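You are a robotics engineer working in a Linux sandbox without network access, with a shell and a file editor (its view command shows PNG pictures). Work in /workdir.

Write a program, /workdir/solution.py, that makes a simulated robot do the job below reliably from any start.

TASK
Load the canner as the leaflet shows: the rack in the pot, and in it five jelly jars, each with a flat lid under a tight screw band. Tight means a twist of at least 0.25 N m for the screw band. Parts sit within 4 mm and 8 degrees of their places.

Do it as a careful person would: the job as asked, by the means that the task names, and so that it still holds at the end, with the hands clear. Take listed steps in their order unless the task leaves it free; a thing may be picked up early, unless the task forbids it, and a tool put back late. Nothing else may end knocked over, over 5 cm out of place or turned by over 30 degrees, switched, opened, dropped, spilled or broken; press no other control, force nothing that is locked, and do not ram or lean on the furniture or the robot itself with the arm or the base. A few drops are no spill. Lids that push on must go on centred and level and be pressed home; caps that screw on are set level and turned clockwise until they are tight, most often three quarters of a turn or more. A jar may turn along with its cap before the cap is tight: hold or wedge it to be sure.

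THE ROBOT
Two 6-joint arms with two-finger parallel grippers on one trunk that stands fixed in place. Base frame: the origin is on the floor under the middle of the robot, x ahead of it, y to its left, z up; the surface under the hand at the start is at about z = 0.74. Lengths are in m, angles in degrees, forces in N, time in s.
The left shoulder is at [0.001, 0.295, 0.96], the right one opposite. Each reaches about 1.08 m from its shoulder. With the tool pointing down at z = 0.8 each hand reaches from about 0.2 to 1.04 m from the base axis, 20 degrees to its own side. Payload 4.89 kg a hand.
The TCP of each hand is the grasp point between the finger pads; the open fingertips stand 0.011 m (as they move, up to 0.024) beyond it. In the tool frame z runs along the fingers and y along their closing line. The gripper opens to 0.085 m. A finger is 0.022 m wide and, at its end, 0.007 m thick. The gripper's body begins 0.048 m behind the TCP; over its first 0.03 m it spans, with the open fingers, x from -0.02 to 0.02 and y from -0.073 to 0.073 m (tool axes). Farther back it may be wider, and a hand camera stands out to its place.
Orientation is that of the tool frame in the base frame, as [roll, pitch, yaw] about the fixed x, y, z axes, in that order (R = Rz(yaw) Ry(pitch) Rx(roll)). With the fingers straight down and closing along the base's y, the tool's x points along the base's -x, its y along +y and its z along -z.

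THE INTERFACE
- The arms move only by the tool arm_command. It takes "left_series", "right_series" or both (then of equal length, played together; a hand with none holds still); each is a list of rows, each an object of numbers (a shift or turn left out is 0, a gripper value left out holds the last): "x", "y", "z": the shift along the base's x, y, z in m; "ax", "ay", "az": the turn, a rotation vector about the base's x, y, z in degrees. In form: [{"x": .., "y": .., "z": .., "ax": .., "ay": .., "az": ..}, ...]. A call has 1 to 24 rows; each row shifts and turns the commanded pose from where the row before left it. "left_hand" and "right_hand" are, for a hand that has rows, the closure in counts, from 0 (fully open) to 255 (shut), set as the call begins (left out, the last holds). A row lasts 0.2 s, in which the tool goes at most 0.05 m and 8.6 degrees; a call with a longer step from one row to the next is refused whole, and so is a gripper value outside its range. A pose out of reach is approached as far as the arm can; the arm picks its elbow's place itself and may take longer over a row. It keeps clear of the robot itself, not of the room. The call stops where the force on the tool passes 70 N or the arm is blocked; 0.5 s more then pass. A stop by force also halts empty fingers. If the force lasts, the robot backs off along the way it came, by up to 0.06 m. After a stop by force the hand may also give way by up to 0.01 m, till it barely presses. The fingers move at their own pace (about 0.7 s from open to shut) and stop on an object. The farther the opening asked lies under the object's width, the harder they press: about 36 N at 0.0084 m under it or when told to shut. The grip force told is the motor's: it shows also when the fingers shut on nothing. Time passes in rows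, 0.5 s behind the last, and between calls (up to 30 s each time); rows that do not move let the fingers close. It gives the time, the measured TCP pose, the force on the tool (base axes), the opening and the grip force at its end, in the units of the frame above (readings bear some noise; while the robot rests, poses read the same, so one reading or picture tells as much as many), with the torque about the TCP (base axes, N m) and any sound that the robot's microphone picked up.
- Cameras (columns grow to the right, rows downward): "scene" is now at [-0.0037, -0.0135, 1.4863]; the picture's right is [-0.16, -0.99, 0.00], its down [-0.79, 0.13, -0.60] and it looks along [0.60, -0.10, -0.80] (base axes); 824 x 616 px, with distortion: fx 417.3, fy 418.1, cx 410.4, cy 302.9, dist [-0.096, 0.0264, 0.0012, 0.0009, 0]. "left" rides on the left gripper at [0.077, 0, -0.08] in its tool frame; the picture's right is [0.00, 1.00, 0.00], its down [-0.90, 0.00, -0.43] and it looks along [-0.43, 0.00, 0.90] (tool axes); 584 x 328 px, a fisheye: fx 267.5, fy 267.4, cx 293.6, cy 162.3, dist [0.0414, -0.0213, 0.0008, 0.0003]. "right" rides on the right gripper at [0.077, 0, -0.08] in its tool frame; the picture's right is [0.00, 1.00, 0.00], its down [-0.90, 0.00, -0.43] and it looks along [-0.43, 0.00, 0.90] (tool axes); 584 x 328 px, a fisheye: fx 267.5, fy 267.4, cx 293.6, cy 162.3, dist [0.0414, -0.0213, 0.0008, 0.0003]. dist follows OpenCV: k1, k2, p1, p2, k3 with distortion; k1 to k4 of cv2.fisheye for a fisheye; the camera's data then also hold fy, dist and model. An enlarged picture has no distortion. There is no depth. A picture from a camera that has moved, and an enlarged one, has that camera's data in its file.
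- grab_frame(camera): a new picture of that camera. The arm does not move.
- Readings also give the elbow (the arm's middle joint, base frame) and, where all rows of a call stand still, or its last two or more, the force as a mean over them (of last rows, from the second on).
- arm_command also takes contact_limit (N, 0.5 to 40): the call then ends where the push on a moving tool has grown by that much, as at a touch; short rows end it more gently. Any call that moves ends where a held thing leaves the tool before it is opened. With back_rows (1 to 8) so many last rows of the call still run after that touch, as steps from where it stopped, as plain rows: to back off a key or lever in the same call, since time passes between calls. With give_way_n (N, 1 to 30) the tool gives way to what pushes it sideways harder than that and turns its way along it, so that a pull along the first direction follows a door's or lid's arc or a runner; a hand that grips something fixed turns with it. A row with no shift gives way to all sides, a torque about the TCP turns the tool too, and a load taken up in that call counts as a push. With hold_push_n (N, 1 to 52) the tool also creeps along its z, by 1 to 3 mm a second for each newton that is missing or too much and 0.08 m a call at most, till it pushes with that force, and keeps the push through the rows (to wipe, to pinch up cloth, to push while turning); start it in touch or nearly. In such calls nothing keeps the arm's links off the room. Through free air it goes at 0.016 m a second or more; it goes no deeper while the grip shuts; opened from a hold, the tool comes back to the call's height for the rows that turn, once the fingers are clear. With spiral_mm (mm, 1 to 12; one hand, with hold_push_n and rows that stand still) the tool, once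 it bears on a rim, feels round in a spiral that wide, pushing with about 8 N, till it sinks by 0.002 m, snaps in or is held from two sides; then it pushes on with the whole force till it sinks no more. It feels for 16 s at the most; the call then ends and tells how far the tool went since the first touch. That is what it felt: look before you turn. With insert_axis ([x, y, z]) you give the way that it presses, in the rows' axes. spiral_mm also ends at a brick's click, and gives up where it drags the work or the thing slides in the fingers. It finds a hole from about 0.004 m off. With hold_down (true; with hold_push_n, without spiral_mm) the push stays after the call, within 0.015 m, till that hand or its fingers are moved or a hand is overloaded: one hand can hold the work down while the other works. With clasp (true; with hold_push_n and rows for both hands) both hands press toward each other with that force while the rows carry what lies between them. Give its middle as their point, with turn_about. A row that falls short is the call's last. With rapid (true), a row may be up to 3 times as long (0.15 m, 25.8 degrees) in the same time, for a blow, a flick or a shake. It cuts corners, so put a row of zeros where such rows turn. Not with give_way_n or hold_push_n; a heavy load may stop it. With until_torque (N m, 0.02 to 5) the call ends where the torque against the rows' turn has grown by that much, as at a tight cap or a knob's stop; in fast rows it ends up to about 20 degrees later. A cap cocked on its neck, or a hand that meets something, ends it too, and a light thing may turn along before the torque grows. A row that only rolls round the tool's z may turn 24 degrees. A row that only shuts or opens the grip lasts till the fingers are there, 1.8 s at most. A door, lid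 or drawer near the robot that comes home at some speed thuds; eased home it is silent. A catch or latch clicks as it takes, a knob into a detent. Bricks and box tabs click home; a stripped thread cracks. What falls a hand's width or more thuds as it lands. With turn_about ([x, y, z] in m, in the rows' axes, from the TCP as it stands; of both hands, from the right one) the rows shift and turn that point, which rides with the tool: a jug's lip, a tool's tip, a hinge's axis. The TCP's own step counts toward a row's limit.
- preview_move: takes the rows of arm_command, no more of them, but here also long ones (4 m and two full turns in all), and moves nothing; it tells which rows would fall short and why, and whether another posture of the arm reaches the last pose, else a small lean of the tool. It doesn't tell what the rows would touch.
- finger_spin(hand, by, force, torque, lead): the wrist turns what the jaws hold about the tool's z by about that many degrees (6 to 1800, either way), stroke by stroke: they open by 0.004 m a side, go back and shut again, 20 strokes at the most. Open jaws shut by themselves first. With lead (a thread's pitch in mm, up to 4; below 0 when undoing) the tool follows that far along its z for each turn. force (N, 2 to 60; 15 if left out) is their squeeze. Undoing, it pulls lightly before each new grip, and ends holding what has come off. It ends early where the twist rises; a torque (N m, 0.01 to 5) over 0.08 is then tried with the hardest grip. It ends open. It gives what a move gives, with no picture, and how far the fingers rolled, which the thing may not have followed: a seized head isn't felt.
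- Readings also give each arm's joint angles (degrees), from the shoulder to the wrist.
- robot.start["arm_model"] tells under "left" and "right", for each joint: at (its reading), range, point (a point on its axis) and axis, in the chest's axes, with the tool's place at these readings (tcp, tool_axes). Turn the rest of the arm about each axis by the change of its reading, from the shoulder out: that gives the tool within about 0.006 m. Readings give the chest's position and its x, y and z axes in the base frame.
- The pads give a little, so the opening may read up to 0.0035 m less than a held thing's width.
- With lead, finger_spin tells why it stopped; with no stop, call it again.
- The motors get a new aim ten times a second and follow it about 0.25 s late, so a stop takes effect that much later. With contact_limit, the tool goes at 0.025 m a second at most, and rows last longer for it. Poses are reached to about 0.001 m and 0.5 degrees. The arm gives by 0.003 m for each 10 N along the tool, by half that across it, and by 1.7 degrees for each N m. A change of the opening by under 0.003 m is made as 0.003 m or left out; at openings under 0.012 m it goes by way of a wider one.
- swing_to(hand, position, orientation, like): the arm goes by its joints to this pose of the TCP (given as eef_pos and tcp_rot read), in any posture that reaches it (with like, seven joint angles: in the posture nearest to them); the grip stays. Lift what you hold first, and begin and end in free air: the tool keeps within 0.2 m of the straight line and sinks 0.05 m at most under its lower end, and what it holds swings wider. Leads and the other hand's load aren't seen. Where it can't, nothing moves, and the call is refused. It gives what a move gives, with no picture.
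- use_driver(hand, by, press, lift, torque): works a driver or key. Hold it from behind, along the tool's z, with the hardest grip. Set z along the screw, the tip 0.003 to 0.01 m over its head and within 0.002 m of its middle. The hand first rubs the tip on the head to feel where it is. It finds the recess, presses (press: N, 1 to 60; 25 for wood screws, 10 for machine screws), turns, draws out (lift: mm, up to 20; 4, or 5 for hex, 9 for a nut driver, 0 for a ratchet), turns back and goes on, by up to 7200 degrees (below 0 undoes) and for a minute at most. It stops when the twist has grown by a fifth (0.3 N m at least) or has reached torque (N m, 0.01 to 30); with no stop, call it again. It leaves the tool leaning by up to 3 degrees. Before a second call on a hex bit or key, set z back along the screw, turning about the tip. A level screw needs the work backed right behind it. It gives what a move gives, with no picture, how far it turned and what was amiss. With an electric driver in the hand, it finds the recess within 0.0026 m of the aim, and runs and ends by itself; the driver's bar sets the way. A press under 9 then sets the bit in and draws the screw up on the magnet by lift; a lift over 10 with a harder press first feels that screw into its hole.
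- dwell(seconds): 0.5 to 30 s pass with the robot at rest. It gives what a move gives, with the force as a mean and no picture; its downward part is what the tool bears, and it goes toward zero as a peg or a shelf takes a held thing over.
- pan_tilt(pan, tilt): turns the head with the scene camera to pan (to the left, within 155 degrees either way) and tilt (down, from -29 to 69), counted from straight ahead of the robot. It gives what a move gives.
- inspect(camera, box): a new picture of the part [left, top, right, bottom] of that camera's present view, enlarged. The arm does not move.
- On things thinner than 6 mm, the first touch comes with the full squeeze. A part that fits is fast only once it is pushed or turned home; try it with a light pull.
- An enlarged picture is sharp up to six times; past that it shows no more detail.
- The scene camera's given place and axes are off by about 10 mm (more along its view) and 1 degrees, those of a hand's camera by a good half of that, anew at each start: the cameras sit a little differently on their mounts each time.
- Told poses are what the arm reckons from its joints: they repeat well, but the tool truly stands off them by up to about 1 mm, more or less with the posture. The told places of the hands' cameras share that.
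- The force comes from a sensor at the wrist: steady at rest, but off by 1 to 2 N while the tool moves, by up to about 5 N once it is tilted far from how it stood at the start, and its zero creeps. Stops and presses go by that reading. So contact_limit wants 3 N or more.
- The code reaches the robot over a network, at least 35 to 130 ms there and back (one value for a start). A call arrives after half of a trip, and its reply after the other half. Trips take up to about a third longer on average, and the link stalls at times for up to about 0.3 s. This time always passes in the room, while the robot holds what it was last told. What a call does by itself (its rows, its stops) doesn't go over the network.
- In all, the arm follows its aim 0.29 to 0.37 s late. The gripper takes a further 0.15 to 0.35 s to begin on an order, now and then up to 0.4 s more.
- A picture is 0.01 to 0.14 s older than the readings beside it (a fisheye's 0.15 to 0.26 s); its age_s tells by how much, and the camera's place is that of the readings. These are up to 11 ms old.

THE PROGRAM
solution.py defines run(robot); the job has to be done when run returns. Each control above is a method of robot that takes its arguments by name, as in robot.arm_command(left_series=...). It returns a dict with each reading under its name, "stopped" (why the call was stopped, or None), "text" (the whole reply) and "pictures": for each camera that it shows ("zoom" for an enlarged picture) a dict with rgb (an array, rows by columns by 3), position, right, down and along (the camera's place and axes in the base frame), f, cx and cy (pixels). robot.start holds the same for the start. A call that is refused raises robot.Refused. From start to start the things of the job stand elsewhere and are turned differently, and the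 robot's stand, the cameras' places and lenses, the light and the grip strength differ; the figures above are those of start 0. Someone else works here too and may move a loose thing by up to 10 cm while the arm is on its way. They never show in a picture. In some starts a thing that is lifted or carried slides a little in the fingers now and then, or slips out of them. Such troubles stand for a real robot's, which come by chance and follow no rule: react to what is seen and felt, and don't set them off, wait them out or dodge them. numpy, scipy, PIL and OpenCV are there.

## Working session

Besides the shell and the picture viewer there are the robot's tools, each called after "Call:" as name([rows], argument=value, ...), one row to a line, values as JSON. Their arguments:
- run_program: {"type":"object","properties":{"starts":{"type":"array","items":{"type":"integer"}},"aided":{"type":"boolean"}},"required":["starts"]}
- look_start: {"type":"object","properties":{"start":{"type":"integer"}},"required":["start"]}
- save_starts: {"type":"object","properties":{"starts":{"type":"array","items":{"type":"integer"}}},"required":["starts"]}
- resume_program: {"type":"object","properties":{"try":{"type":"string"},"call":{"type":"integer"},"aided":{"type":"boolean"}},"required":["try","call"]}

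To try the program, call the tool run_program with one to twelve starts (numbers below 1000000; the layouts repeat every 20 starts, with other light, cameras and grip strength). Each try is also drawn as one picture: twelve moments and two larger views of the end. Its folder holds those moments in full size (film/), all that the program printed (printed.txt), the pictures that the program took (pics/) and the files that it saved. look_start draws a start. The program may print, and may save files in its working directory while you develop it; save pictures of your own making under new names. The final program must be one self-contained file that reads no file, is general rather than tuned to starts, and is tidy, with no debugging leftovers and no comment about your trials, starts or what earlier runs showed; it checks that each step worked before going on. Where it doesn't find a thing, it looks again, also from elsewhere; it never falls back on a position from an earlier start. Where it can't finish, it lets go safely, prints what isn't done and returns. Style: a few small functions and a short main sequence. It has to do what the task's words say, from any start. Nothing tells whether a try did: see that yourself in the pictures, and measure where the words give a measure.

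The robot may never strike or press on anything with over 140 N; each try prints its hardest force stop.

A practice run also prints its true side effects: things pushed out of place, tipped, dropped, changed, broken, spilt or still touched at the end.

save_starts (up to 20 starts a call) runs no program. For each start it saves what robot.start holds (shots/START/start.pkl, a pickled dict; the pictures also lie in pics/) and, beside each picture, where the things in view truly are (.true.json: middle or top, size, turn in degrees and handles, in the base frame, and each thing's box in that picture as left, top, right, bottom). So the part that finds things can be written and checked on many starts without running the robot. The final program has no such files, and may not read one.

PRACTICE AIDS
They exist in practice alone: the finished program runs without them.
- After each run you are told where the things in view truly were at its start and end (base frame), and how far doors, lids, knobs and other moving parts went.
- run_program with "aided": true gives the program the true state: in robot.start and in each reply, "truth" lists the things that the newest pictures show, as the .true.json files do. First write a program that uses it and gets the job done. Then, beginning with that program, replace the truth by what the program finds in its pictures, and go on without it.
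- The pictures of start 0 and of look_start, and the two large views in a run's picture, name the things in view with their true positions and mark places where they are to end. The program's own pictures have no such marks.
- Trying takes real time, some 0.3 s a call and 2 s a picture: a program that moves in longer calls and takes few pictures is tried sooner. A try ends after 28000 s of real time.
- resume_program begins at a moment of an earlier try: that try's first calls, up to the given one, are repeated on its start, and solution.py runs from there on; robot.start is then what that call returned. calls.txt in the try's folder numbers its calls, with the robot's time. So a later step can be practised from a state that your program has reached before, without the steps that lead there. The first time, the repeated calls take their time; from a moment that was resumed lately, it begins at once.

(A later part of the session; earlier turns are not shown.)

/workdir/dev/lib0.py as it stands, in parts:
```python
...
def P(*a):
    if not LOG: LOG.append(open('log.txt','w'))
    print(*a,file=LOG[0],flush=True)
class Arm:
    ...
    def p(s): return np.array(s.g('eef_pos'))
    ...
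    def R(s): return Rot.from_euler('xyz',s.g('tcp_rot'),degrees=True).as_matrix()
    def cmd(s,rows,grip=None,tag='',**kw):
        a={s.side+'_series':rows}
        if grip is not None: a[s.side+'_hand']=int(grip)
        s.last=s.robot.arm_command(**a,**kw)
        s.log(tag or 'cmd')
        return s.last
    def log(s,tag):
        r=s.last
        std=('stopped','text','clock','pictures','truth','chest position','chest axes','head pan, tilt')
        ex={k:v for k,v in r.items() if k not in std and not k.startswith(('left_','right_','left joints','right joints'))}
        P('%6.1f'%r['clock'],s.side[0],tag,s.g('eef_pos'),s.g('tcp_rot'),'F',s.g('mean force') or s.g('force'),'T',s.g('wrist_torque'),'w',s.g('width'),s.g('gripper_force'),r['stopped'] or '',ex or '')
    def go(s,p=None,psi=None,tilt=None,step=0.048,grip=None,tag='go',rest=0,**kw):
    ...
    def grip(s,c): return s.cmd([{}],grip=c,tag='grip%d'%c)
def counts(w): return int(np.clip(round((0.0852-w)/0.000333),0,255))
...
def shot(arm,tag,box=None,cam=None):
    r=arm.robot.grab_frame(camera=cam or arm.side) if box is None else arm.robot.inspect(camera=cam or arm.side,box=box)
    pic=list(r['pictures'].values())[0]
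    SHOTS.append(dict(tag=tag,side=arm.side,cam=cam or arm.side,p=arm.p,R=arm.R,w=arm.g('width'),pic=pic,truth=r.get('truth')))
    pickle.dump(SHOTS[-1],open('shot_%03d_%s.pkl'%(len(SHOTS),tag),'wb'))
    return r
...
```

```bash
cd /workdir; cat runs/005_start0/log.txt | sed 's/, /,/g'
```

```text
   aim [0.636 0.226 0.93 ]
   2.1 l go [0.636,0.2268,0.9295] [180.0,-0.1,180.0] F [-0.5,0.0,0.7] T [0.02,-0.07,0.01] w 0.0603 0.1  
   3.2 l fix [0.6357,0.2256,0.9299] [180.0,-0.1,180.0] F [-0.4,-0.3,0.8] T [0.05,-0.06,0.0] w 0.0603 0.1  
   4.3 l fix [0.6365,0.2252,0.9299] [180.0,-0.1,180.0] F [-0.3,0.0,0.9] T [0.02,-0.05,0.0] w 0.0603 0.2  
   aim [0.636 0.226 0.877]
   5.8 l go [0.6357,0.2266,0.8773] [-179.9,0.4,-180.0] F [-0.1,0.1,0.6] T [0.0,-0.01,0.03] w 0.0603 0.1  
   6.9 l fix [0.6363,0.2253,0.8769] [180.0,0.0,180.0] F [-0.1,0.4,0.4] T [-0.05,-0.02,0.01] w 0.0603 0.1  
   8.0 l fix [0.6365,0.2264,0.8767] [180.0,-0.1,180.0] F [0.0,0.3,0.6] T [-0.03,0.02,0.01] w 0.0603 0.1  
   9.5 l grip255 [0.6364,0.2263,0.8768] [180.0,-0.1,180.0] F [0.09,0.21,0.91] T [0.1,-0.03,0.02] w 0.0276 35.8  
  11.4 l go [0.6354,0.2263,0.99] [180.0,-0.1,180.0] F [-0.23,0.23,-2.62] T [-0.07,-0.01,0.01] w 0.0276 35.0  
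      jar rack [0.635,0.227,0.923] -86.0 0 [0.853,0.993] 
   aim [ 0.617 -0.112  0.99 ]
  14.2 l go [0.6167,-0.1123,0.9903] [180.0,0.0,180.0] F [0.2,0.0,-2.4] T [-0.01,0.06,0.01] w 0.0276 35.8  
  15.3 l fix [0.6181,-0.1117,0.9903] [180.0,0.0,180.0] F [0.0,0.1,-2.8] T [-0.01,0.01,0.02] w 0.0276 36.1  
  16.4 l fix [0.6169,-0.1118,0.9895] [180.0,0.0,180.0] F [-0.2,-0.1,-2.6] T [0.02,-0.04,0.02] w 0.0276 36.1  
      canner pot [0.617,-0.112,0.79] -86.0 0 [0.74,0.841] 
      jar rack [0.617,-0.112,0.923] -86.0 0 [0.853,0.993] 
   aim [ 0.617 -0.112  0.9  ]
  17.8 l go [0.6167,-0.1122,0.8999] [180.0,0.0,180.0] F [-0.2,0.4,-2.5] T [-0.04,-0.03,0.03] w 0.0276 36.0  
  18.9 l fix [0.6166,-0.1122,0.9] [180.0,0.0,180.0] F [-0.2,0.3,-2.5] T [-0.04,-0.03,0.03] w 0.0276 35.5  
  20.0 l fix [0.6177,-0.1122,0.9002] [180.0,0.0,180.0] F [-0.3,0.5,-2.2] T [-0.05,-0.04,0.02] w 0.0276 35.6  
  22.2 l touch [0.6168,-0.112,0.881] [180.0,0.0,180.0] F [0.1,-0.5,-1.5] T [0.04,0.01,0.01] w 0.0276 34.9 stopped in row 8 (left hand): the force on the tool changed by as much as was asked; the commanded pose now lies on the row's line,as far along as the tool got {'stopped in row 8 (left hand)': "the force on the tool changed by as much as was asked; the commanded pose now lies on the row's line,as far along as the tool got"}
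      canner pot [0.617,-0.112,0.79] -86.0 0 [0.74,0.841] 
      jar rack [0.617,-0.112,0.814] -86.0 0 [0.744,0.884] 
  23.7 l grip76 [0.6169,-0.1121,0.881] [180.0,0.0,180.0] F [0.06,-0.2,0.31] T [0.08,0.03,0.03] w 0.06 0.1  
  25.2 l go [0.6163,-0.1121,1.0003] [180.0,0.0,180.0] F [-0.1,-0.3,0.0] T [0.04,-0.02,0.0] w 0.06 0.0  
      canner pot [0.617,-0.112,0.79] -86.0 0 [0.74,0.841] 
      jar rack [0.617,-0.112,0.814] -86.0 0 [0.744,0.884] 
  27.8 l go [0.5494,0.3004,1.0001] [-179.7,0.1,-180.0] F [0.0,-0.3,0.1] T [0.05,-0.01,0.01] w 0.06 0.0  
seat [ 0.55724853 -0.16213743  0.814     ] 40.0
   aim [ 0.438 -0.403  0.88 ]
  29.9 r go [0.4383,-0.403,0.8806] [-180.0,0.0,-180.0] F [-0.1,-0.2,0.2] T [0.03,-0.01,0.01] w 0.0852 0.2  
  31.1 r fix [0.4374,-0.4028,0.879] [-180.0,0.0,-180.0] F [0.4,-0.3,-0.1] T [0.05,0.05,0.01] w 0.0852 0.1  
  32.2 r fix [0.4383,-0.4031,0.8803] [-180.0,0.0,-180.0] F [0.2,-0.2,0.0] T [0.03,0.05,0.0] w 0.0852 0.1  
   aim [ 0.438 -0.403  0.803]
  33.7 r go [0.4378,-0.4028,0.8028] [179.9,-0.1,-180.0] F [0.0,-0.2,0.2] T [0.02,0.01,0.01] w 0.0852 0.1  
  34.8 r fix [0.4379,-0.4028,0.803] [-180.0,0.0,-180.0] F [0.0,-0.1,0.1] T [0.0,0.0,0.02] w 0.0852 0.1  
  36.8 r grip106 [0.4381,-0.403,0.803] [179.9,0.0,-180.0] F [0.1,-0.05,0.16] T [0.02,0.03,-0.01] w 0.0573 28.4  
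  38.7 r go [0.438,-0.4032,0.9302] [179.8,0.0,180.0] F [-0.49,-0.07,-2.54] T [0.06,0.02,0.0] w 0.0573 28.1  
      jelly jar [0.438,-0.403,0.906] -144.0 0 [0.867,0.945] 
   aim [ 0.5572 -0.1621  0.93  ]
  41.1 r go [0.5576,-0.1616,0.9298] [-179.5,0.1,-139.8] F [-0.2,-0.1,-2.8] T [0.01,-0.03,-0.01] w 0.0573 28.3  
  42.2 r fix [0.5571,-0.1628,0.9302] [179.8,0.1,-139.9] F [0.2,-0.3,-2.9] T [0.05,0.04,0.0] w 0.0573 28.5  
  43.3 r fix [0.5573,-0.1618,0.9304] [-179.9,-0.3,-140.4] F [0.1,-0.1,-2.8] T [0.02,0.03,0.01] w 0.0573 28.7  
      jelly jar [0.557,-0.162,0.906] -104.0 0 [0.867,0.946] 
   aim [ 0.5572 -0.1621  0.852 ]
  44.8 r go [0.5577,-0.1623,0.8516] [179.8,0.1,-139.9] F [0.1,0.2,-3.1] T [-0.05,0.02,0.01] w 0.0573 28.4  
  45.9 r fix [0.5566,-0.1622,0.852] [179.8,0.1,-139.9] F [0.1,0.1,-2.9] T [-0.02,0.02,0.01] w 0.0573 28.3  
  47.0 r fix [0.5575,-0.1622,0.8521] [-179.5,0.0,-139.9] F [0.2,-0.2,-3.0] T [0.02,0.04,0.01] w 0.0573 28.6  
  49.9 r touch [0.5576,-0.162,0.8167] [179.8,0.1,-140.4] F [-0.1,-0.1,-2.6] T [0.01,-0.01,0.01] w 0.0573 28.3 stopped in row 11 (right hand): the force on the tool changed by as much as was asked; the commanded pose now lies on the row's line,as far along as the tool got {'stopped in row 11 (right hand)': "the force on the tool changed by as much as was asked; the commanded pose now lies on the row's line,as far along as the tool got"}
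      canner pot [0.617,-0.112,0.79] -86.0 0 [0.74,0.841] 
      jar rack [0.617,-0.112,0.814] -86.0 0 [0.744,0.884] 
      jelly jar [0.558,-0.162,0.793] -104.0 0 [0.754,0.832] 
  51.3 r grip52 [0.5577,-0.162,0.8168] [179.8,0.1,-140.4] F [0.04,-0.04,-0.56] T [0.0,0.05,0.01] w 0.0675 0.1  
  52.6 r go [0.5572,-0.162,0.9101] [-179.9,-0.3,-139.9] F [-0.1,0.0,-0.3] T [-0.02,-0.02,0.01] w 0.0681 0.1  
      canner pot [0.617,-0.112,0.79] -86.0 0 [0.74,0.841] 
      jar rack [0.617,-0.112,0.814] -86.0 0 [0.744,0.884] 
      jelly jar [0.558,-0.162,0.793] -104.0 0 [0.754,0.832] 
   aim [ 0.614 -0.41   0.91 ]
  55.2 r go [0.6135,-0.4104,0.9101] [-180.0,0.1,-180.0] F [0.2,0.1,-0.5] T [0.0,0.06,0.01] w 0.0681 0.2  
  56.3 r fix [0.615,-0.4091,0.9101] [-180.0,0.1,-180.0] F [0.0,0.0,-0.2] T [0.01,0.01,0.0] w 0.0675 0.0  
  57.4 r fix [0.6134,-0.4104,0.9099] [-180.0,0.1,-180.0] F [0.1,-0.1,-0.4] T [0.01,0.03,0.01] w 0.0675 0.0  
   aim [ 0.614 -0.41   0.82 ]
  58.7 r go [0.6139,-0.4107,0.8203] [179.9,-0.1,180.0] F [0.0,-0.4,0.1] T [0.05,0.01,0.01] w 0.0615 0.0  
  59.8 r fix [0.6141,-0.4097,0.8194] [179.9,-0.1,180.0] F [-0.1,-0.1,-0.3] T [0.01,-0.01,0.0] w 0.0615 0.0  
  60.9 r fix [0.614,-0.4096,0.8204] [179.9,-0.1,180.0] F [0.3,0.0,-0.4] T [0.0,0.04,0.02] w 0.0621 0.1  
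   aim [ 0.614 -0.41   0.78 ]
  62.2 r go [0.6138,-0.4107,0.7794] [-179.5,0.0,-180.0] F [-0.1,-0.3,0.0] T [0.05,-0.01,0.0] w 0.0615 0.1  
  63.3 r fix [0.6142,-0.4095,0.7807] [179.8,0.2,180.0] F [0.1,0.0,-0.4] T [-0.01,0.01,0.0] w 0.0615 0.0  
  64.6 r fix [0.6142,-0.4096,0.7796] [179.8,0.2,180.0] F [-0.1,-0.2,-0.1] T [0.03,-0.01,0.01] w 0.0615 0.0  
  66.1 r grip109 [0.6142,-0.4095,0.7798] [179.8,0.2,180.0] F [0.05,-0.12,-0.15] T [0.02,0.04,0.01] w 0.0513 16.8  
  67.6 r go [0.6136,-0.4108,0.9101] [-179.8,-0.4,-180.0] F [0.1,0.0,-0.7] T [-0.02,0.02,0.0] w 0.0513 17.2  
      flat lid [0.613,-0.411,0.894] -79.0 1 [0.892,0.895] 
   aim [ 0.558 -0.162  0.91 ]
  69.8 r go [0.5577,-0.1615,0.9103] [-179.9,0.1,-139.9] F [-0.1,-0.3,-0.4] T [0.04,0.01,0.0] w 0.0513 16.6  
  70.9 r fix [0.5579,-0.1619,0.9103] [-179.9,0.1,-139.9] F [-0.1,-0.3,-0.4] T [0.04,0.01,0.0] w 0.0513 16.5  
  72.0 r fix [0.558,-0.1619,0.9089] [179.8,-0.2,-140.0] F [-0.1,-0.6,-0.6] T [0.08,0.0,0.01] w 0.0513 16.9  
      jelly jar [0.558,-0.162,0.793] -104.0 0 [0.754,0.832] 
      flat lid [0.558,-0.162,0.893] -39.0 1 [0.891,0.895] 
   aim [ 0.558 -0.162  0.857]
  73.5 r go [0.5586,-0.1626,0.8571] [-179.9,0.1,-140.0] F [0.1,-0.1,-0.3] T [0.03,0.02,0.02] w 0.0513 17.1  
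  74.6 r fix [0.5578,-0.1616,0.857] [-179.8,0.1,-140.0] F [0.1,-0.3,-0.6] T [0.05,0.02,0.01] w 0.0513 17.0  
  75.7 r fix [0.5578,-0.1623,0.8573] [179.8,-0.2,-140.0] F [0.2,-0.2,-0.5] T [0.03,0.04,0.01] w 0.0513 16.9  
  77.5 r touch [0.5574,-0.1621,0.85] [179.8,0.4,-140.0] F [0.2,-0.1,-0.3] T [0.03,0.05,0.02] w 0.0513 17.4 stopped in row 6 (right hand): the force on the tool changed by as much as was asked; the commanded pose now lies on the row's line,as far along as the tool got {'stopped in row 6 (right hand)': "the force on the tool changed by as much as was asked; the commanded pose now lies on the row's line,as far along as the tool got"}
      jelly jar [0.558,-0.162,0.793] -104.0 0 [0.754,0.832] 
      flat lid [0.557,-0.163,0.834] -39.0 1 [0.832,0.835] 
  78.8 r grip70 [0.5574,-0.1621,0.85] [179.8,0.4,-140.0] F [0.35,0.01,-0.45] T [0.01,0.04,0.01] w 0.0621 0.0  
  80.1 r go [0.5585,-0.1626,0.9099] [-179.9,0.0,-140.0] F [0.2,-0.2,-0.6] T [0.01,0.05,0.0] w 0.0621 0.0  
      canner pot [0.617,-0.112,0.79] -86.0 0 [0.74,0.841] 
      jar rack [0.617,-0.112,0.814] -86.0 0 [0.744,0.884] 
      jelly jar [0.558,-0.162,0.793] -104.0 0 [0.754,0.832] 
      flat lid [0.558,-0.164,0.833] -39.0 0 [0.832,0.834] 
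  82.3 r go [0.5,-0.45,1.0006] [179.9,-0.2,-179.9] F [0.5,0.1,-0.5] T [-0.03,0.08,0.0] w 0.0621 0.0  
   aim [ 0.431 -0.016  0.9  ]
  85.0 l go [0.4317,-0.017,0.8999] [179.8,-0.1,180.0] F [-0.1,0.2,0.7] T [-0.03,-0.01,0.01] w 0.06 0.0  
  86.1 l fix [0.4311,-0.0157,0.8999] [179.8,-0.1,180.0] F [0.3,-0.2,0.7] T [0.02,0.04,0.01] w 0.06 0.1  
  87.2 l fix [0.431,-0.0157,0.8998] [179.8,-0.1,180.0] F [0.5,0.2,0.7] T [-0.03,0.07,0.01] w 0.06 0.0  
   aim [ 0.431 -0.016  0.81 ]
  88.5 l go [0.4311,-0.016,0.81] [-179.7,0.0,-180.0] F [0.2,0.1,1.0] T [0.0,0.02,0.02] w 0.0717 0.1  
   aim [ 0.431 -0.016  0.763]
  89.7 l go [0.4306,-0.0159,0.7632] [179.9,0.1,180.0] F [0.2,-0.2,1.0] T [0.02,0.04,0.01] w 0.0717 0.0  
  90.9 l fix [0.4306,-0.0159,0.7632] [179.9,0.2,180.0] F [0.1,-0.2,1.3] T [0.02,0.02,0.02] w 0.072 0.0  
  92.0 l fix [0.4316,-0.0167,0.7622] [-179.6,0.1,-180.0] F [-0.3,-0.1,0.8] T [0.0,-0.04,0.02] w 0.0717 0.1  
  93.9 l grip100 [0.4316,-0.0168,0.7624] [-179.6,0.1,-180.0] F [-0.09,-0.11,0.86] T [0.07,-0.01,0.03] w 0.0591 24.9  
  95.6 l go [0.4309,-0.0157,0.9109] [179.8,-0.3,-180.0] F [0.0,-0.1,0.1] T [0.03,-0.01,0.0] w 0.0591 25.2  
      screw band [0.43,-0.016,0.896] -91.0 1 [0.888,0.905] 
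   aim [ 0.558 -0.162  0.91 ]
  98.8 l go [0.5588,-0.1618,0.9089] [-179.9,-0.2,-100.1] F [-0.4,0.5,1.1] T [-0.07,-0.05,0.0] w 0.0591 24.6  
 100.0 l fix [0.5575,-0.1627,0.9103] [-179.9,0.3,-100.1] F [0.3,-0.7,0.6] T [0.09,0.05,0.01] w 0.0591 25.2  
 101.0 l fix [0.5588,-0.1614,0.9101] [179.6,-0.2,-99.6] F [-0.2,-0.2,0.3] T [0.03,-0.02,0.01] w 0.0591 24.4  
      jelly jar [0.558,-0.162,0.793] -104.0 0 [0.754,0.832] 
      flat lid [0.558,-0.164,0.833] -39.0 0 [0.832,0.834] 
      screw band [0.559,-0.162,0.896] -10.0 1 [0.887,0.904] 
   aim [ 0.558 -0.162  0.862]
 102.5 l go [0.5573,-0.1622,0.8618] [-179.9,0.3,-100.1] F [0.2,-0.2,0.8] T [0.03,0.02,0.02] w 0.0591 24.7  
 103.6 l fix [0.558,-0.1621,0.8621] [-179.9,-0.2,-100.1] F [-0.3,-0.2,0.4] T [0.03,-0.05,0.03] w 0.0591 24.7  
 106.1 l touch [0.5584,-0.162,0.8478] [-179.7,-0.2,-100.1] F [0.1,0.3,1.1] T [-0.02,-0.13,0.02] w 0.0591 25.1 stopped in row 9 (left hand): the force on the tool changed by as much as was asked; the commanded pose now lies on the row's line,as far along as the tool got {'stopped in row 9 (left hand)': "the force on the tool changed by as much as was asked; the commanded pose now lies on the row's line,as far along as the tool got"}
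      jelly jar [0.558,-0.163,0.793] -104.0 0 [0.754,0.832] 
      flat lid [0.559,-0.162,0.833] -39.0 0 [0.832,0.835] 
      screw band [0.559,-0.163,0.833] -10.0 0 [0.825,0.842] 
```

```bash
cd /workdir/dev; python3 - <<'E'
s=open('lib0.py').read()
s=s.replace("r['stopped'] or '',ex or '')","(r['stopped'] or '')[:90],str({k[:60]:v for k,v in ex.items() if not k.startswith('stopped')} or '')[:300])")
open('lib0.py','w').write(s)
E
cat > e3.py <<'E'
def state(L,c):
    r=L.robot.grab_frame(camera='scene'); 
    P('    ',' | '.join('%s %s y%s t%s'%(t['name'][-4:],t['centre'],t['yaw'],t['tilt']) for t in r['truth'] if np.hypot(*(np.array(t['centre'][:2])-c[:2]))<0.085))
def run(robot):
    L=Arm(robot,'left'); c=L.p; psi=L.psi
    state(L,c)
    for k in range(7):
        L.cmd([{'az':-10}]*8,hold_push_n=8,until_torque=0.35,tag='turn'); state(L,c)
        st=L.last['stopped']
        L.grip(counts(0.068))
        cur=math.degrees(math.atan2(-L.R[0,1],L.R[1,1]))
        if st: break
        L.cmd([{'az':(psi-cur)/4}]*4,tag='back'); L.grip(counts(0.048))
    shot(L,'end',[190,130,390,328])
E
cat lib0.py e3.py > ../solution.py; tail -2 ../runs/005_start0/calls.txt
```

```text
88 106.1 s arm_command
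89 106.3 s inspect
```

Call:
resume_program(try="005_start0", call=89, aided=true)

```text
start 0: the program ran to its end; ended at 156 s after 37 calls; force stops 0; side effects: sk band1 is still touched; sk jar2 is still touched; picture: runs/006_start0/film.png
truly, at the start (base frame, m): canner pot middle [0.617, -0.112, 0.79], turned -86.0 degrees; jar rack middle [0.636, 0.226, 0.81], turned -86.0 degrees; jelly jar middle [0.404, -0.206, 0.779], turned -89.0 degrees; flat lid middle [0.689, -0.354, 0.763], turned -80.0 degrees; jelly jar middle [0.369, -0.292, 0.779], turned 113.0 degrees; flat lid middle [0.704, -0.437, 0.763], turned -80.0 degrees; jelly jar middle [0.438, -0.403, 0.779], turned -143.0 degrees; flat lid middle [0.72, -0.521, 0.763], turned -80.0 degrees; jelly jar middle [0.488, -0.526, 0.779], turned 44.0 degrees; flat lid middle [0.614, -0.41, 0.763], turned -80.0 degrees; jelly jar middle [0.479, -0.627, 0.779], turned -16.0 degrees; flat lid middle [0.629, -0.495, 0.763], turned -80.0 degrees; screw band middle [0.399, -0.106, 0.748], turned -105.0 degrees; screw band middle [0.431, -0.016, 0.748], turned -91.0 degrees; screw band middle [0.409, 0.086, 0.748], turned 26.0 degrees; screw band middle [0.57, 0.426, 0.748], turned 94.0 degrees
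truly, at the end (base frame, m): canner pot middle [0.617, -0.112, 0.79], turned -86.0 degrees; jar rack middle [0.618, -0.112, 0.814], turned -86.0 degrees; jelly jar middle [0.404, -0.206, 0.779], turned -89.0 degrees; flat lid middle [0.689, -0.354, 0.763], turned -80.0 degrees; jelly jar middle [0.369, -0.292, 0.779], turned 113.0 degrees; flat lid middle [0.704, -0.437, 0.763], turned -80.0 degrees; jelly jar middle [0.559, -0.162, 0.793], turned 58.0 degrees; flat lid middle [0.72, -0.521, 0.763], turned -80.0 degrees; jelly jar middle [0.488, -0.526, 0.779], turned 44.0 degrees; flat lid middle [0.559, -0.162, 0.833], turned 122.0 degrees; jelly jar middle [0.479, -0.627, 0.779], turned -16.0 degrees; flat lid middle [0.629, -0.495, 0.763], turned -80.0 degrees; screw band middle [0.399, -0.106, 0.748], turned -105.0 degrees; screw band middle [0.559, -0.162, 0.829], turned 151.0 degrees; screw band middle [0.409, 0.086, 0.748], turned 26.0 degrees; screw band middle [0.57, 0.426, 0.748], turned 94.0 degrees
```

```bash
cd /workdir; cat runs/006*/log.txt | sed 's/, /,/g'
```

```text
      pot [0.617,-0.112,0.79] y-86.0 t0 | rack [0.617,-0.112,0.814] y-86.0 t0 |  jar [0.558,-0.163,0.793] y-104.0 t0 |  lid [0.559,-0.162,0.833] y-39.0 t0 | band [0.559,-0.163,0.833] y-10.0 t0
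 108.7 l turn [0.5584,-0.162,0.8471] [-179.8,0.0,-180.0] F [0.8,-0.9,6.2] T [0.06,0.1,0.03] w 0.0591 24.9  
      pot [0.617,-0.112,0.79] y-86.0 t0 | rack [0.617,-0.112,0.814] y-86.0 t0 |  jar [0.558,-0.162,0.793] y-120.0 t0 |  lid [0.558,-0.162,0.833] y-55.0 t0 | band [0.558,-0.162,0.833] y-90.0 t0
 110.8 l grip52 [0.5585,-0.1621,0.8471] [-179.9,-0.1,-180.0] F [0.5,-0.34,0.48] T [0.06,0.07,0.01] w 0.0684 0.0  
 112.3 l back [0.5587,-0.1621,0.8439] [-179.9,0.0,-99.8] F [-0.2,-0.3,0.9] T [0.05,-0.03,0.01] w 0.0684 0.1  
 113.7 l grip112 [0.5586,-0.1622,0.844] [-179.9,0.0,-100.0] F [-0.17,-0.38,1.21] T [0.05,-0.02,0.01] w 0.0579 32.0  
 116.0 l turn [0.5588,-0.1623,0.8429] [-179.9,0.0,-179.9] F [-0.8,0.5,6.7] T [0.11,0.13,0.05] w 0.0579 32.7  
      pot [0.617,-0.112,0.79] y-86.0 t0 | rack [0.617,-0.112,0.814] y-86.0 t0 |  jar [0.559,-0.162,0.793] y-123.0 t0 |  lid [0.56,-0.162,0.833] y-59.0 t0 | band [0.559,-0.162,0.832] y-169.0 t0
 117.8 l grip52 [0.5588,-0.1623,0.8429] [-179.9,0.0,-180.0] F [0.19,-0.39,1.02] T [0.09,0.07,0.01] w 0.0684 0.0  
 119.3 l back [0.5586,-0.1616,0.8397] [-179.9,0.1,-99.9] F [-0.2,-0.1,1.0] T [0.01,-0.02,0.0] w 0.0684 0.1  
 120.7 l grip112 [0.5587,-0.1616,0.84] [-179.9,0.1,-100.0] F [-0.03,-0.09,1.44] T [0.05,-0.04,0.01] w 0.0591 34.1  
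 123.0 l turn [0.5585,-0.1619,0.8392] [-179.7,0.2,179.8] F [0.8,-0.2,9.0] T [0.04,-0.02,0.05] w 0.0591 34.1  
      pot [0.617,-0.112,0.79] y-86.0 t0 | rack [0.617,-0.112,0.814] y-86.0 t0 |  jar [0.558,-0.162,0.793] y-140.0 t0 |  lid [0.559,-0.162,0.833] y-76.0 t0 | band [0.558,-0.162,0.831] y110.0 t0
 124.8 l grip52 [0.5584,-0.1618,0.8392] [-179.7,0.1,179.8] F [-0.2,-0.14,0.91] T [0.02,-0.09,0.01] w 0.0675 0.1  
 126.5 l back [0.5585,-0.1619,0.8357] [-179.8,0.1,-100.0] F [0.0,-0.5,0.7] T [0.07,0.0,0.01] w 0.0675 0.0  
 127.8 l grip112 [0.5586,-0.1619,0.836] [-179.8,0.1,-99.9] F [0.47,-0.25,0.97] T [-0.01,0.04,0.0] w 0.0585 33.9  
 130.2 l turn [0.5588,-0.1622,0.8352] [-179.9,0.0,-179.9] F [-0.2,0.7,7.1] T [0.03,0.08,0.05] w 0.0585 33.9  
      pot [0.617,-0.112,0.79] y-86.0 t0 | rack [0.617,-0.112,0.814] y-86.0 t0 |  jar [0.559,-0.162,0.793] y-153.0 t0 |  lid [0.559,-0.162,0.833] y-89.0 t0 | band [0.559,-0.162,0.83] y30.0 t0
 132.0 l grip52 [0.5588,-0.1622,0.8352] [-179.9,0.0,-180.0] F [0.17,0.26,0.9] T [-0.06,0.01,0.01] w 0.0681 0.0  
 133.5 l back [0.5586,-0.1622,0.8323] [-179.9,0.1,-99.8] F [-0.1,-0.2,0.7] T [0.04,-0.02,0.03] w 0.0684 0.2  
 134.8 l grip112 [0.5586,-0.1621,0.8324] [-179.9,0.1,-100.4] F [-0.03,-0.05,0.84] T [0.05,-0.02,0.02] w 0.0588 33.9  
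 137.2 l turn [0.5585,-0.1622,0.8316] [-179.9,0.1,179.9] F [-0.7,0.5,6.8] T [0.07,0.07,0.04] w 0.0588 33.3  
      pot [0.617,-0.112,0.79] y-86.0 t0 | rack [0.617,-0.112,0.814] y-86.0 t0 |  jar [0.559,-0.162,0.793] y-164.0 t0 |  lid [0.559,-0.162,0.833] y-100.0 t0 | band [0.559,-0.162,0.83] y-49.0 t0
 139.0 l grip52 [0.5585,-0.1622,0.8317] [-179.9,0.1,179.8] F [-0.06,0.05,0.79] T [-0.03,0.02,0.01] w 0.0675 0.0  
 140.5 l back [0.5586,-0.1621,0.8281] [-179.9,0.2,-99.9] F [-0.1,0.0,0.9] T [-0.01,0.0,0.01] w 0.0675 0.1  
 141.8 l grip112 [0.5586,-0.1621,0.8283] [-179.9,0.2,-100.0] F [-0.17,0.03,1.49] T [0.0,0.01,0.02] w 0.0585 34.4  
 144.1 l turn [0.5587,-0.1619,0.828] [-179.9,0.3,-179.9] F [-0.4,-0.6,8.2] T [0.13,0.1,0.06] w 0.0585 35.2  
      pot [0.617,-0.112,0.79] y-86.0 t0 | rack [0.617,-0.112,0.814] y-86.0 t0 |  jar [0.559,-0.162,0.793] y135.0 t0 |  lid [0.559,-0.162,0.833] y-161.0 t0 | band [0.559,-0.162,0.829] y-129.0 t0
 146.0 l grip52 [0.5587,-0.1619,0.828] [-180.0,0.2,-179.9] F [0.17,0.03,0.59] T [-0.02,0.02,0.01] w 0.0684 0.1  
 147.5 l back [0.5588,-0.1619,0.8244] [-180.0,0.3,-100.1] F [-0.3,0.1,0.9] T [0.0,-0.03,0.02] w 0.0684 0.1  
 149.0 l grip112 [0.5587,-0.1621,0.8247] [180.0,0.1,-100.3] F [-0.09,-0.1,1.41] T [-0.03,-0.04,0.01] w 0.0585 31.8  
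 151.3 l turn [0.5587,-0.1623,0.8247] [180.0,0.1,179.9] F [-0.6,0.0,6.8] T [0.14,0.05,0.09] w 0.0585 32.2  
      pot [0.617,-0.112,0.79] y-86.0 t0 | rack [0.617,-0.112,0.814] y-86.0 t0 |  jar [0.559,-0.162,0.793] y58.0 t0 |  lid [0.559,-0.162,0.833] y122.0 t0 | band [0.559,-0.162,0.829] y151.0 t0
 153.2 l grip52 [0.5587,-0.1622,0.8247] [180.0,0.0,179.9] F [0.06,-0.52,0.62] T [0.09,-0.05,0.02] w 0.0681 0.0  
 154.8 l back [0.5582,-0.1617,0.8218] [179.9,0.1,-100.2] F [-0.1,-0.1,0.2] T [0.03,-0.01,0.01] w 0.0681 0.1  
 156.1 l grip112 [0.5583,-0.1616,0.8222] [180.0,0.1,-100.2] F [-0.1,-0.14,0.57] T [0.03,0.0,0.02] w 0.0588 33.4  
```

```bash
cd /workdir/dev; cat > e3.py <<'E'
def state(L,c):
    r=L.robot.grab_frame(camera='scene'); 
    T={t['name'][-3:]:t for t in r['truth'] if np.hypot(*(np.array(t['centre'][:2])-c[:2]))<0.085}
    P('    ',' | '.join('%s %s y%s t%s'%(n,t['centre'],t['yaw'],t['tilt']) for n,t in T.items() if n!='lid'),'REL',(T['and']['yaw']-T['jar']['yaw']-94)%360-360)
def cur(L): return math.degrees(math.atan2(-L.R[0,1],L.R[1,1]))
def run(robot):
    L=Arm(robot,'left'); c=L.p; psi=L.psi
    z=c[2]-0.003
    def regrip(z):
        L.cmd([{'z':0.002}],grip=counts(0.068),tag='open'); L.cmd([{'az':(psi-cur(L))/4}]*4,tag='back'); L.cmd([{'z':z-L.p[2]}],tag='z'); L.grip(255)
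    for k,f in enumerate([3,3,20,40]):
        L.cmd([{'az':-20}]*4,hold_push_n=f,tag='turn%d'%f); state(L,c)
        z-=0.001; regrip(z)
    for f in [20,35,50]:
        L.cmd([{}]*3,hold_push_n=f,tag='press%d'%f)
        for k in range(3):
            L.cmd([{'az':-6}]*4,hold_push_n=f,tag='turn%d'%f); state(L,c)
        regrip(z)
    shot(L,'end',[190,130,390,328])
E
cat lib0.py e3.py > ../solution.py
```

```text
(no output)
```

Call:
resume_program(try="005_start0", call=89, aided=true)

```text
start 0: the program ran to its end; ended at 175 s after 58 calls; force stops 0; side effects: sk band1 is still touched; sk jar2 is still touched; picture: runs/007_start0/film.png
truly, at the start (base frame, m): canner pot middle [0.617, -0.112, 0.79], turned -86.0 degrees; jar rack middle [0.636, 0.226, 0.81], turned -86.0 degrees; jelly jar middle [0.404, -0.206, 0.779], turned -89.0 degrees; flat lid middle [0.689, -0.354, 0.763], turned -80.0 degrees; jelly jar middle [0.369, -0.292, 0.779], turned 113.0 degrees; flat lid middle [0.704, -0.437, 0.763], turned -80.0 degrees; jelly jar middle [0.438, -0.403, 0.779], turned -143.0 degrees; flat lid middle [0.72, -0.521, 0.763], turned -80.0 degrees; jelly jar middle [0.488, -0.526, 0.779], turned 44.0 degrees; flat lid middle [0.614, -0.41, 0.763], turned -80.0 degrees; jelly jar middle [0.479, -0.627, 0.779], turned -16.0 degrees; flat lid middle [0.629, -0.495, 0.763], turned -80.0 degrees; screw band middle [0.399, -0.106, 0.748], turned -105.0 degrees; screw band middle [0.431, -0.016, 0.748], turned -91.0 degrees; screw band middle [0.409, 0.086, 0.748], turned 26.0 degrees; screw band middle [0.57, 0.426, 0.748], turned 94.0 degrees
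truly, at the end (base frame, m): canner pot middle [0.604, -0.116, 0.79], turned -79.0 degrees; jar rack middle [0.604, -0.112, 0.814], turned -74.0 degrees; jelly jar middle [0.404, -0.206, 0.779], turned -89.0 degrees; flat lid middle [0.689, -0.354, 0.763], turned -80.0 degrees; jelly jar middle [0.369, -0.292, 0.779], turned 113.0 degrees; flat lid middle [0.704, -0.437, 0.763], turned -80.0 degrees; jelly jar middle [0.557, -0.173, 0.793], turned 8.0 degrees; flat lid middle [0.72, -0.521, 0.763], turned -80.0 degrees; jelly jar middle [0.488, -0.526, 0.779], turned 44.0 degrees; flat lid middle [0.557, -0.174, 0.833], turned 66.0 degrees; jelly jar middle [0.479, -0.627, 0.779], turned -16.0 degrees; flat lid middle [0.629, -0.495, 0.763], turned -80.0 degrees; screw band middle [0.399, -0.106, 0.748], turned -105.0 degrees; screw band middle [0.557, -0.173, 0.832], turned -61.0 degrees; screw band middle [0.409, 0.086, 0.748], turned 26.0 degrees; screw band middle [0.405, 0.241, 0.748], turned 72.0 degrees
```

```bash
cd /workdir; cat runs/007*/log.txt | sed 's/, /,/g'
```

```text
 107.8 l turn3 [0.5583,-0.1616,0.8477] [-179.9,0.2,179.9] F [0.7,0.0,3.8] T [-0.14,0.01,0.03] w 0.0591 25.6  
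     pot [0.617,-0.112,0.79] y-86.0 t0 | ack [0.617,-0.112,0.814] y-86.0 t0 | jar [0.558,-0.162,0.793] y176.0 t0 | and [0.558,-0.162,0.834] y-90.0 t0 REL -360.0
 109.4 l open [0.5584,-0.1613,0.849] [-179.9,0.2,179.9] F [-0.2,0.0,0.1] T [0.01,-0.03,0.03] w 0.0684 0.0  
 111.1 l back [0.5585,-0.1611,0.849] [180.0,-0.1,-99.9] F [-0.3,0.2,0.4] T [-0.02,-0.06,-0.01] w 0.0684 0.1  
 112.0 l z [0.5581,-0.1618,0.8433] [180.0,0.1,-100.0] F [-0.4,0.1,1.1] T [-0.04,-0.04,0.01] w 0.0684 0.0  
 114.1 l grip255 [0.5583,-0.1619,0.8435] [180.0,0.1,-100.0] F [-0.19,-0.26,1.04] T [0.01,-0.03,0.01] w 0.0585 35.1  
 115.6 l turn3 [0.5584,-0.1621,0.8435] [179.9,0.1,179.9] F [0.1,-0.2,3.7] T [0.06,0.03,0.05] w 0.0585 35.1  
     pot [0.617,-0.112,0.79] y-86.0 t0 | ack [0.617,-0.112,0.814] y-86.0 t0 | jar [0.559,-0.162,0.793] y97.0 t0 | and [0.559,-0.162,0.833] y-170.0 t0 REL -1.0
 117.2 l open [0.558,-0.162,0.8451] [179.9,0.1,179.9] F [-0.1,-0.1,0.4] T [0.02,0.01,0.03] w 0.0684 0.1  
 118.7 l back [0.558,-0.162,0.8451] [179.9,0.2,-99.9] F [0.4,0.0,0.6] T [-0.01,0.05,0.02] w 0.0684 0.0  
 119.6 l z [0.5583,-0.162,0.8428] [179.9,0.2,-100.1] F [0.3,-0.4,0.8] T [0.04,0.03,0.02] w 0.0684 0.1  
 121.5 l grip255 [0.5584,-0.162,0.8423] [179.9,0.2,-100.1] F [-0.39,-0.22,0.77] T [0.01,-0.03,0.02] w 0.0591 35.8  
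 123.0 l turn20 [0.5589,-0.1625,0.8409] [-179.9,0.2,179.9] F [-2.9,0.5,17.5] T [0.0,0.12,0.05] w 0.0591 34.9  
     pot [0.617,-0.112,0.79] y-86.0 t0 | ack [0.617,-0.112,0.814] y-86.0 t0 | jar [0.559,-0.162,0.793] y91.0 t0 | and [0.559,-0.162,0.832] y110.0 t0 REL -75.0
 124.6 l open [0.5583,-0.1619,0.8342] [-179.9,0.2,179.9] F [-0.4,-0.1,0.5] T [0.02,-0.06,0.02] w 0.0675 0.1  
 126.1 l back [0.5584,-0.1619,0.8344] [-179.9,-0.1,-99.9] F [-0.1,-0.1,0.5] T [0.02,-0.02,0.0] w 0.0675 0.0  
 127.0 l z [0.5582,-0.1618,0.8412] [-179.9,-0.2,-100.2] F [-0.4,0.0,0.5] T [0.01,-0.06,-0.02] w 0.0675 0.0  
 129.1 l grip255 [0.5583,-0.1619,0.8419] [-179.8,-0.2,-100.2] F [-0.37,0.19,1.59] T [0.01,-0.08,-0.01] w 0.0588 34.9  
 130.6 l turn40 [0.5596,-0.1626,0.8305] [-179.7,0.4,-179.8] F [0.0,-0.1,20.0] T [0.09,0.13,0.06] w 0.0576 33.0  
     pot [0.617,-0.112,0.79] y-86.0 t0 | ack [0.617,-0.112,0.814] y-86.0 t0 | jar [0.559,-0.163,0.793] y86.0 t0 | and [0.559,-0.163,0.832] y34.0 t0 REL -146.0
 132.4 l open [0.5585,-0.162,0.8226] [-179.8,-0.2,-179.8] F [0.2,0.4,1.6] T [-0.07,0.03,0.01] w 0.0681 0.0  
 133.9 l back [0.5585,-0.162,0.8227] [-179.9,-0.1,-100.2] F [0.2,0.1,0.9] T [-0.01,0.02,0.01] w 0.0681 0.1  
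 134.8 l z [0.5583,-0.1622,0.8412] [-179.8,-0.1,-100.3] F [0.1,0.3,0.2] T [-0.06,0.01,0.0] w 0.0681 0.0  
 136.9 l grip255 [0.5583,-0.1622,0.8413] [-179.8,-0.1,-100.3] F [-0.08,0.26,1.5] T [-0.04,0.02,0.01] w 0.0591 35.9  
 138.2 l press20 [0.5586,-0.1624,0.8395] [-179.6,-0.3,-100.3] F [-0.72,0.71,14.15] T [0.02,0.06,0.03] w 0.0591 35.8  
 139.9 l turn20 [0.5589,-0.1626,0.8364] [-179.6,0.0,-124.2] F [-0.5,-0.8,17.6] T [0.01,0.01,0.03] w 0.0591 34.6  
     pot [0.617,-0.112,0.79] y-86.0 t0 | ack [0.617,-0.112,0.814] y-86.0 t0 | jar [0.559,-0.163,0.793] y86.0 t0 | and [0.559,-0.163,0.831] y10.0 t0 REL -170.0
 141.6 l turn20 [0.5589,-0.1626,0.833] [-179.6,0.4,-148.2] F [-0.3,-1.5,15.5] T [0.12,-0.08,0.02] w 0.0588 34.2  
     pot [0.617,-0.112,0.79] y-86.0 t0 | ack [0.617,-0.112,0.814] y-86.0 t0 | jar [0.559,-0.163,0.793] y86.0 t0 | and [0.559,-0.162,0.831] y-13.0 t0 REL -193.0
 143.3 l turn20 [0.5591,-0.1626,0.8309] [-179.6,0.3,-172.1] F [-0.9,-0.7,16.3] T [0.06,-0.03,0.06] w 0.0588 34.4  
     pot [0.617,-0.112,0.79] y-86.0 t0 | ack [0.617,-0.112,0.814] y-86.0 t0 | jar [0.559,-0.162,0.793] y86.0 t0 | and [0.559,-0.162,0.831] y-37.0 t0 REL -217.0
 144.9 l open [0.5584,-0.1618,0.8243] [-179.8,-0.1,-172.1] F [0.1,0.0,0.6] T [-0.01,0.04,0.0] w 0.0675 0.0  
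 146.4 l back [0.5584,-0.1618,0.8243] [-179.9,0.0,-100.2] F [0.1,-0.1,0.5] T [0.01,0.02,0.02] w 0.0675 0.0  
 147.3 l z [0.5585,-0.1619,0.8404] [-179.8,-0.1,-100.4] F [0.0,-0.1,-0.5] T [0.01,0.0,0.01] w 0.0675 0.2  
 149.4 l grip255 [0.5584,-0.1619,0.8407] [-179.8,-0.1,-100.4] F [-0.07,-0.19,-0.27] T [0.02,-0.02,0.01] w 0.0591 35.5  
 150.7 l press35 [0.5589,-0.1624,0.8325] [-179.6,-0.3,-100.4] F [-1.33,0.81,13.72] T [0.04,0.05,0.05] w 0.0579 32.9  
 152.2 l turn35 [0.5591,-0.1627,0.8216] [-179.6,-0.1,-123.7] F [-1.6,-0.4,23.3] T [0.18,0.24,0.16] w 0.0576 34.0  
     pot [0.617,-0.112,0.79] y-86.0 t0 | ack [0.617,-0.112,0.814] y-86.0 t0 | jar [0.559,-0.163,0.793] y73.0 t0 | and [0.559,-0.163,0.831] y-67.0 t0 REL -234.0
 153.9 l turn35 [0.5595,-0.1631,0.8146] [-179.8,0.2,-148.1] F [-2.6,2.4,25.4] T [0.05,0.18,0.15] w 0.0576 33.3  
     pot [0.617,-0.112,0.79] y-86.0 t0 | ack [0.618,-0.112,0.814] y-86.0 t0 | jar [0.559,-0.163,0.793] y49.0 t0 | and [0.559,-0.163,0.831] y-92.0 t0 REL -235.0
 155.6 l turn35 [0.5628,-0.1612,0.81] [-179.3,0.0,-170.8] F [4.9,4.9,31.2] T [-0.14,0.51,0.85] w 0.0576 33.7  
     pot [0.617,-0.114,0.79] y-87.0 t0 | ack [0.621,-0.114,0.814] y-87.0 t0 | jar [0.562,-0.161,0.793] y26.0 t0 | and [0.562,-0.161,0.831] y-115.0 t0 REL -235.0
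 157.2 l open [0.5609,-0.1613,0.8023] [-178.6,-0.1,-171.7] F [4.3,2.5,13.3] T [-0.58,0.16,0.31] w 0.0693 2.3  
 159.3 l back [0.5572,-0.162,0.7999] [179.9,-0.3,-101.7] F [-2.2,1.3,8.3] T [-0.1,0.2,-0.53] w 0.0696 15.4  
 160.2 l z [0.5583,-0.1615,0.836] [-179.7,-0.1,-100.5] F [0.1,-0.4,0.3] T [0.07,0.01,0.0] w 0.0639 0.1 stopped in row 1 (left hand): the held thing left the tool; the commanded pose is now the  
 162.3 l grip255 [0.5586,-0.162,0.8367] [-179.8,-0.1,-100.5] F [0.21,-0.28,0.66] T [0.05,0.0,0.0] w 0.0585 35.6  
 163.6 l press50 [0.5587,-0.1626,0.8284] [-179.7,-0.5,-100.5] F [-3.05,2.01,15.97] T [-0.06,0.19,0.0] w 0.0579 35.5  
 165.1 l turn50 [0.5601,-0.164,0.8102] [-179.4,-0.4,-124.0] F [0.1,-1.6,24.7] T [0.02,0.29,0.16] w 0.0576 35.5  
     pot [0.606,-0.119,0.79] y-80.0 t0 | ack [0.61,-0.117,0.814] y-80.0 t0 | jar [0.554,-0.173,0.793] y23.0 t0 | and [0.554,-0.173,0.831] y-89.0 t0 REL -206.0
 166.7 l turn50 [0.5633,-0.1661,0.8094] [-178.4,-0.4,-147.6] F [3.8,-3.4,47.0] T [-0.22,0.48,0.32] w 0.0588 36.0  
     pot [0.606,-0.119,0.79] y-80.0 t0 | ack [0.61,-0.117,0.814] y-81.0 t0 | jar [0.554,-0.172,0.793] y0.0 t0 | and [0.554,-0.172,0.831] y-113.0 t0 REL -207.0
 168.4 l turn50 [0.5642,-0.1695,0.8092] [-178.2,0.2,-171.5] F [7.4,-13.7,48.5] T [-0.29,0.54,0.41] w 0.0591 35.1  
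     pot [0.606,-0.118,0.79] y-80.0 t0 | ack [0.61,-0.117,0.814] y-81.0 t0 | jar [0.554,-0.171,0.793] y-23.0 t0 | and [0.554,-0.171,0.831] y-137.0 t0 REL -208.0
 170.0 l open [0.5616,-0.1645,0.7969] [-178.8,0.0,-172.4] F [4.6,-3.7,23.1] T [-0.3,0.33,0.21] w 0.0711 13.6  
 172.1 l back [0.5601,-0.1635,0.7976] [-178.6,-0.6,-100.5] F [-2.5,1.0,26.3] T [-0.26,-0.17,-0.08] w 0.0711 16.9  
 173.1 l z [0.559,-0.162,0.8265] [-179.8,-0.1,-100.3] F [-0.2,-0.2,0.4] T [0.04,-0.02,0.02] w 0.0651 0.0 stopped in row 1 (left hand): the held thing left the tool; the commanded pose is now the  
 175.3 l grip255 [0.5591,-0.1617,0.8272] [-179.9,-0.1,-100.3] F [-0.14,0.08,1.92] T [0.04,0.06,0.01] w 0.0579 35.1  
```

```bash
cd /workdir/dev; cat > e3.py <<'E'
def state(L,c):
    r=L.robot.grab_frame(camera='scene'); 
    T={t['name'][-3:]:t for t in r['truth'] if np.hypot(*(np.array(t['centre'][:2])-c[:2]))<0.085}
    P('    ',' | '.join('%s %s y%s t%s'%(n,t['centre'],t['yaw'],t['tilt']) for n,t in T.items() if n!='lid'),'REL',(T['and']['yaw']-T['jar']['yaw']-94)%360-360)
def cur(L): return math.degrees(math.atan2(-L.R[0,1],L.R[1,1]))
def run(robot):
    L=Arm(robot,'left'); c=L.p; psi=L.psi
    L.cmd([{}]*3,hold_push_n=10,tag='press')
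    L.cmd([{'az':-20}]*4,hold_push_n=10,tag='turn'); state(L,c)
    L.grip(counts(0.068)); L.cmd([{'z':0.03}],tag='up')
    L.cmd([{'az':20}]*6,grip=counts(0.046),tag='back')
    L.cmd([{'z':-0.002}]*12,contact_limit=5,tag='touch')
    shot(L,'press',[190,130,390,328])
    L.cmd([{}]*3,hold_push_n=25,tag='press')
    for k in range(4):
        L.cmd([{'az':-20}]*3,hold_push_n=25,tag='turn25'); state(L,c)
    L.cmd([{}]*3,hold_push_n=52,tag='press')
    for k in range(6):
        L.cmd([{'az':-5}]*3,hold_push_n=52,tag='turn52'); state(L,c)
    shot(L,'end',[190,130,390,328])
    L.cmd([{'z':0.005}]*6,tag='up');state(L,c)
E
cat lib0.py e3.py > ../solution.py
```

```text
(no output)
```

Call:
resume_program(try="005_start0", call=89, aided=true)

```text
start 0: the program ran to its end; ended at 138 s after 33 calls; force stops 0; side effects: sk band1 is still touched; picture: runs/008_start0/film.png
truly, at the start (base frame, m): canner pot middle [0.617, -0.112, 0.79], turned -86.0 degrees; jar rack middle [0.636, 0.226, 0.81], turned -86.0 degrees; jelly jar middle [0.404, -0.206, 0.779], turned -89.0 degrees; flat lid middle [0.689, -0.354, 0.763], turned -80.0 degrees; jelly jar middle [0.369, -0.292, 0.779], turned 113.0 degrees; flat lid middle [0.704, -0.437, 0.763], turned -80.0 degrees; jelly jar middle [0.438, -0.403, 0.779], turned -143.0 degrees; flat lid middle [0.72, -0.521, 0.763], turned -80.0 degrees; jelly jar middle [0.488, -0.526, 0.779], turned 44.0 degrees; flat lid middle [0.614, -0.41, 0.763], turned -80.0 degrees; jelly jar middle [0.479, -0.627, 0.779], turned -16.0 degrees; flat lid middle [0.629, -0.495, 0.763], turned -80.0 degrees; screw band middle [0.399, -0.106, 0.748], turned -105.0 degrees; screw band middle [0.431, -0.016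, 0.748], turned -91.0 degrees; screw band middle [0.409, 0.086, 0.748], turned 26.0 degrees; screw band middle [0.57, 0.426, 0.748], turned 94.0 degrees
truly, at the end (base frame, m): canner pot middle [0.617, -0.112, 0.79], turned -86.0 degrees; jar rack middle [0.619, -0.113, 0.814], turned -86.0 degrees; jelly jar middle [0.404, -0.206, 0.779], turned -89.0 degrees; flat lid middle [0.689, -0.354, 0.763], turned -80.0 degrees; jelly jar middle [0.369, -0.292, 0.779], turned 113.0 degrees; flat lid middle [0.704, -0.437, 0.763], turned -80.0 degrees; jelly jar middle [0.559, -0.163, 0.793], turned -108.0 degrees; flat lid middle [0.72, -0.521, 0.763], turned -80.0 degrees; jelly jar middle [0.488, -0.526, 0.779], turned 44.0 degrees; flat lid middle [0.56, -0.163, 0.833], turned -49.0 degrees; jelly jar middle [0.479, -0.627, 0.779], turned -16.0 degrees; flat lid middle [0.629, -0.495, 0.763], turned -80.0 degrees; screw band middle [0.399, -0.106, 0.748], turned -105.0 degrees; screw band middle [0.559, -0.163, 0.829], turned -59.0 degrees; screw band middle [0.409, 0.086, 0.748], turned 26.0 degrees; screw band middle [0.405, 0.241, 0.748], turned 72.0 degrees
```

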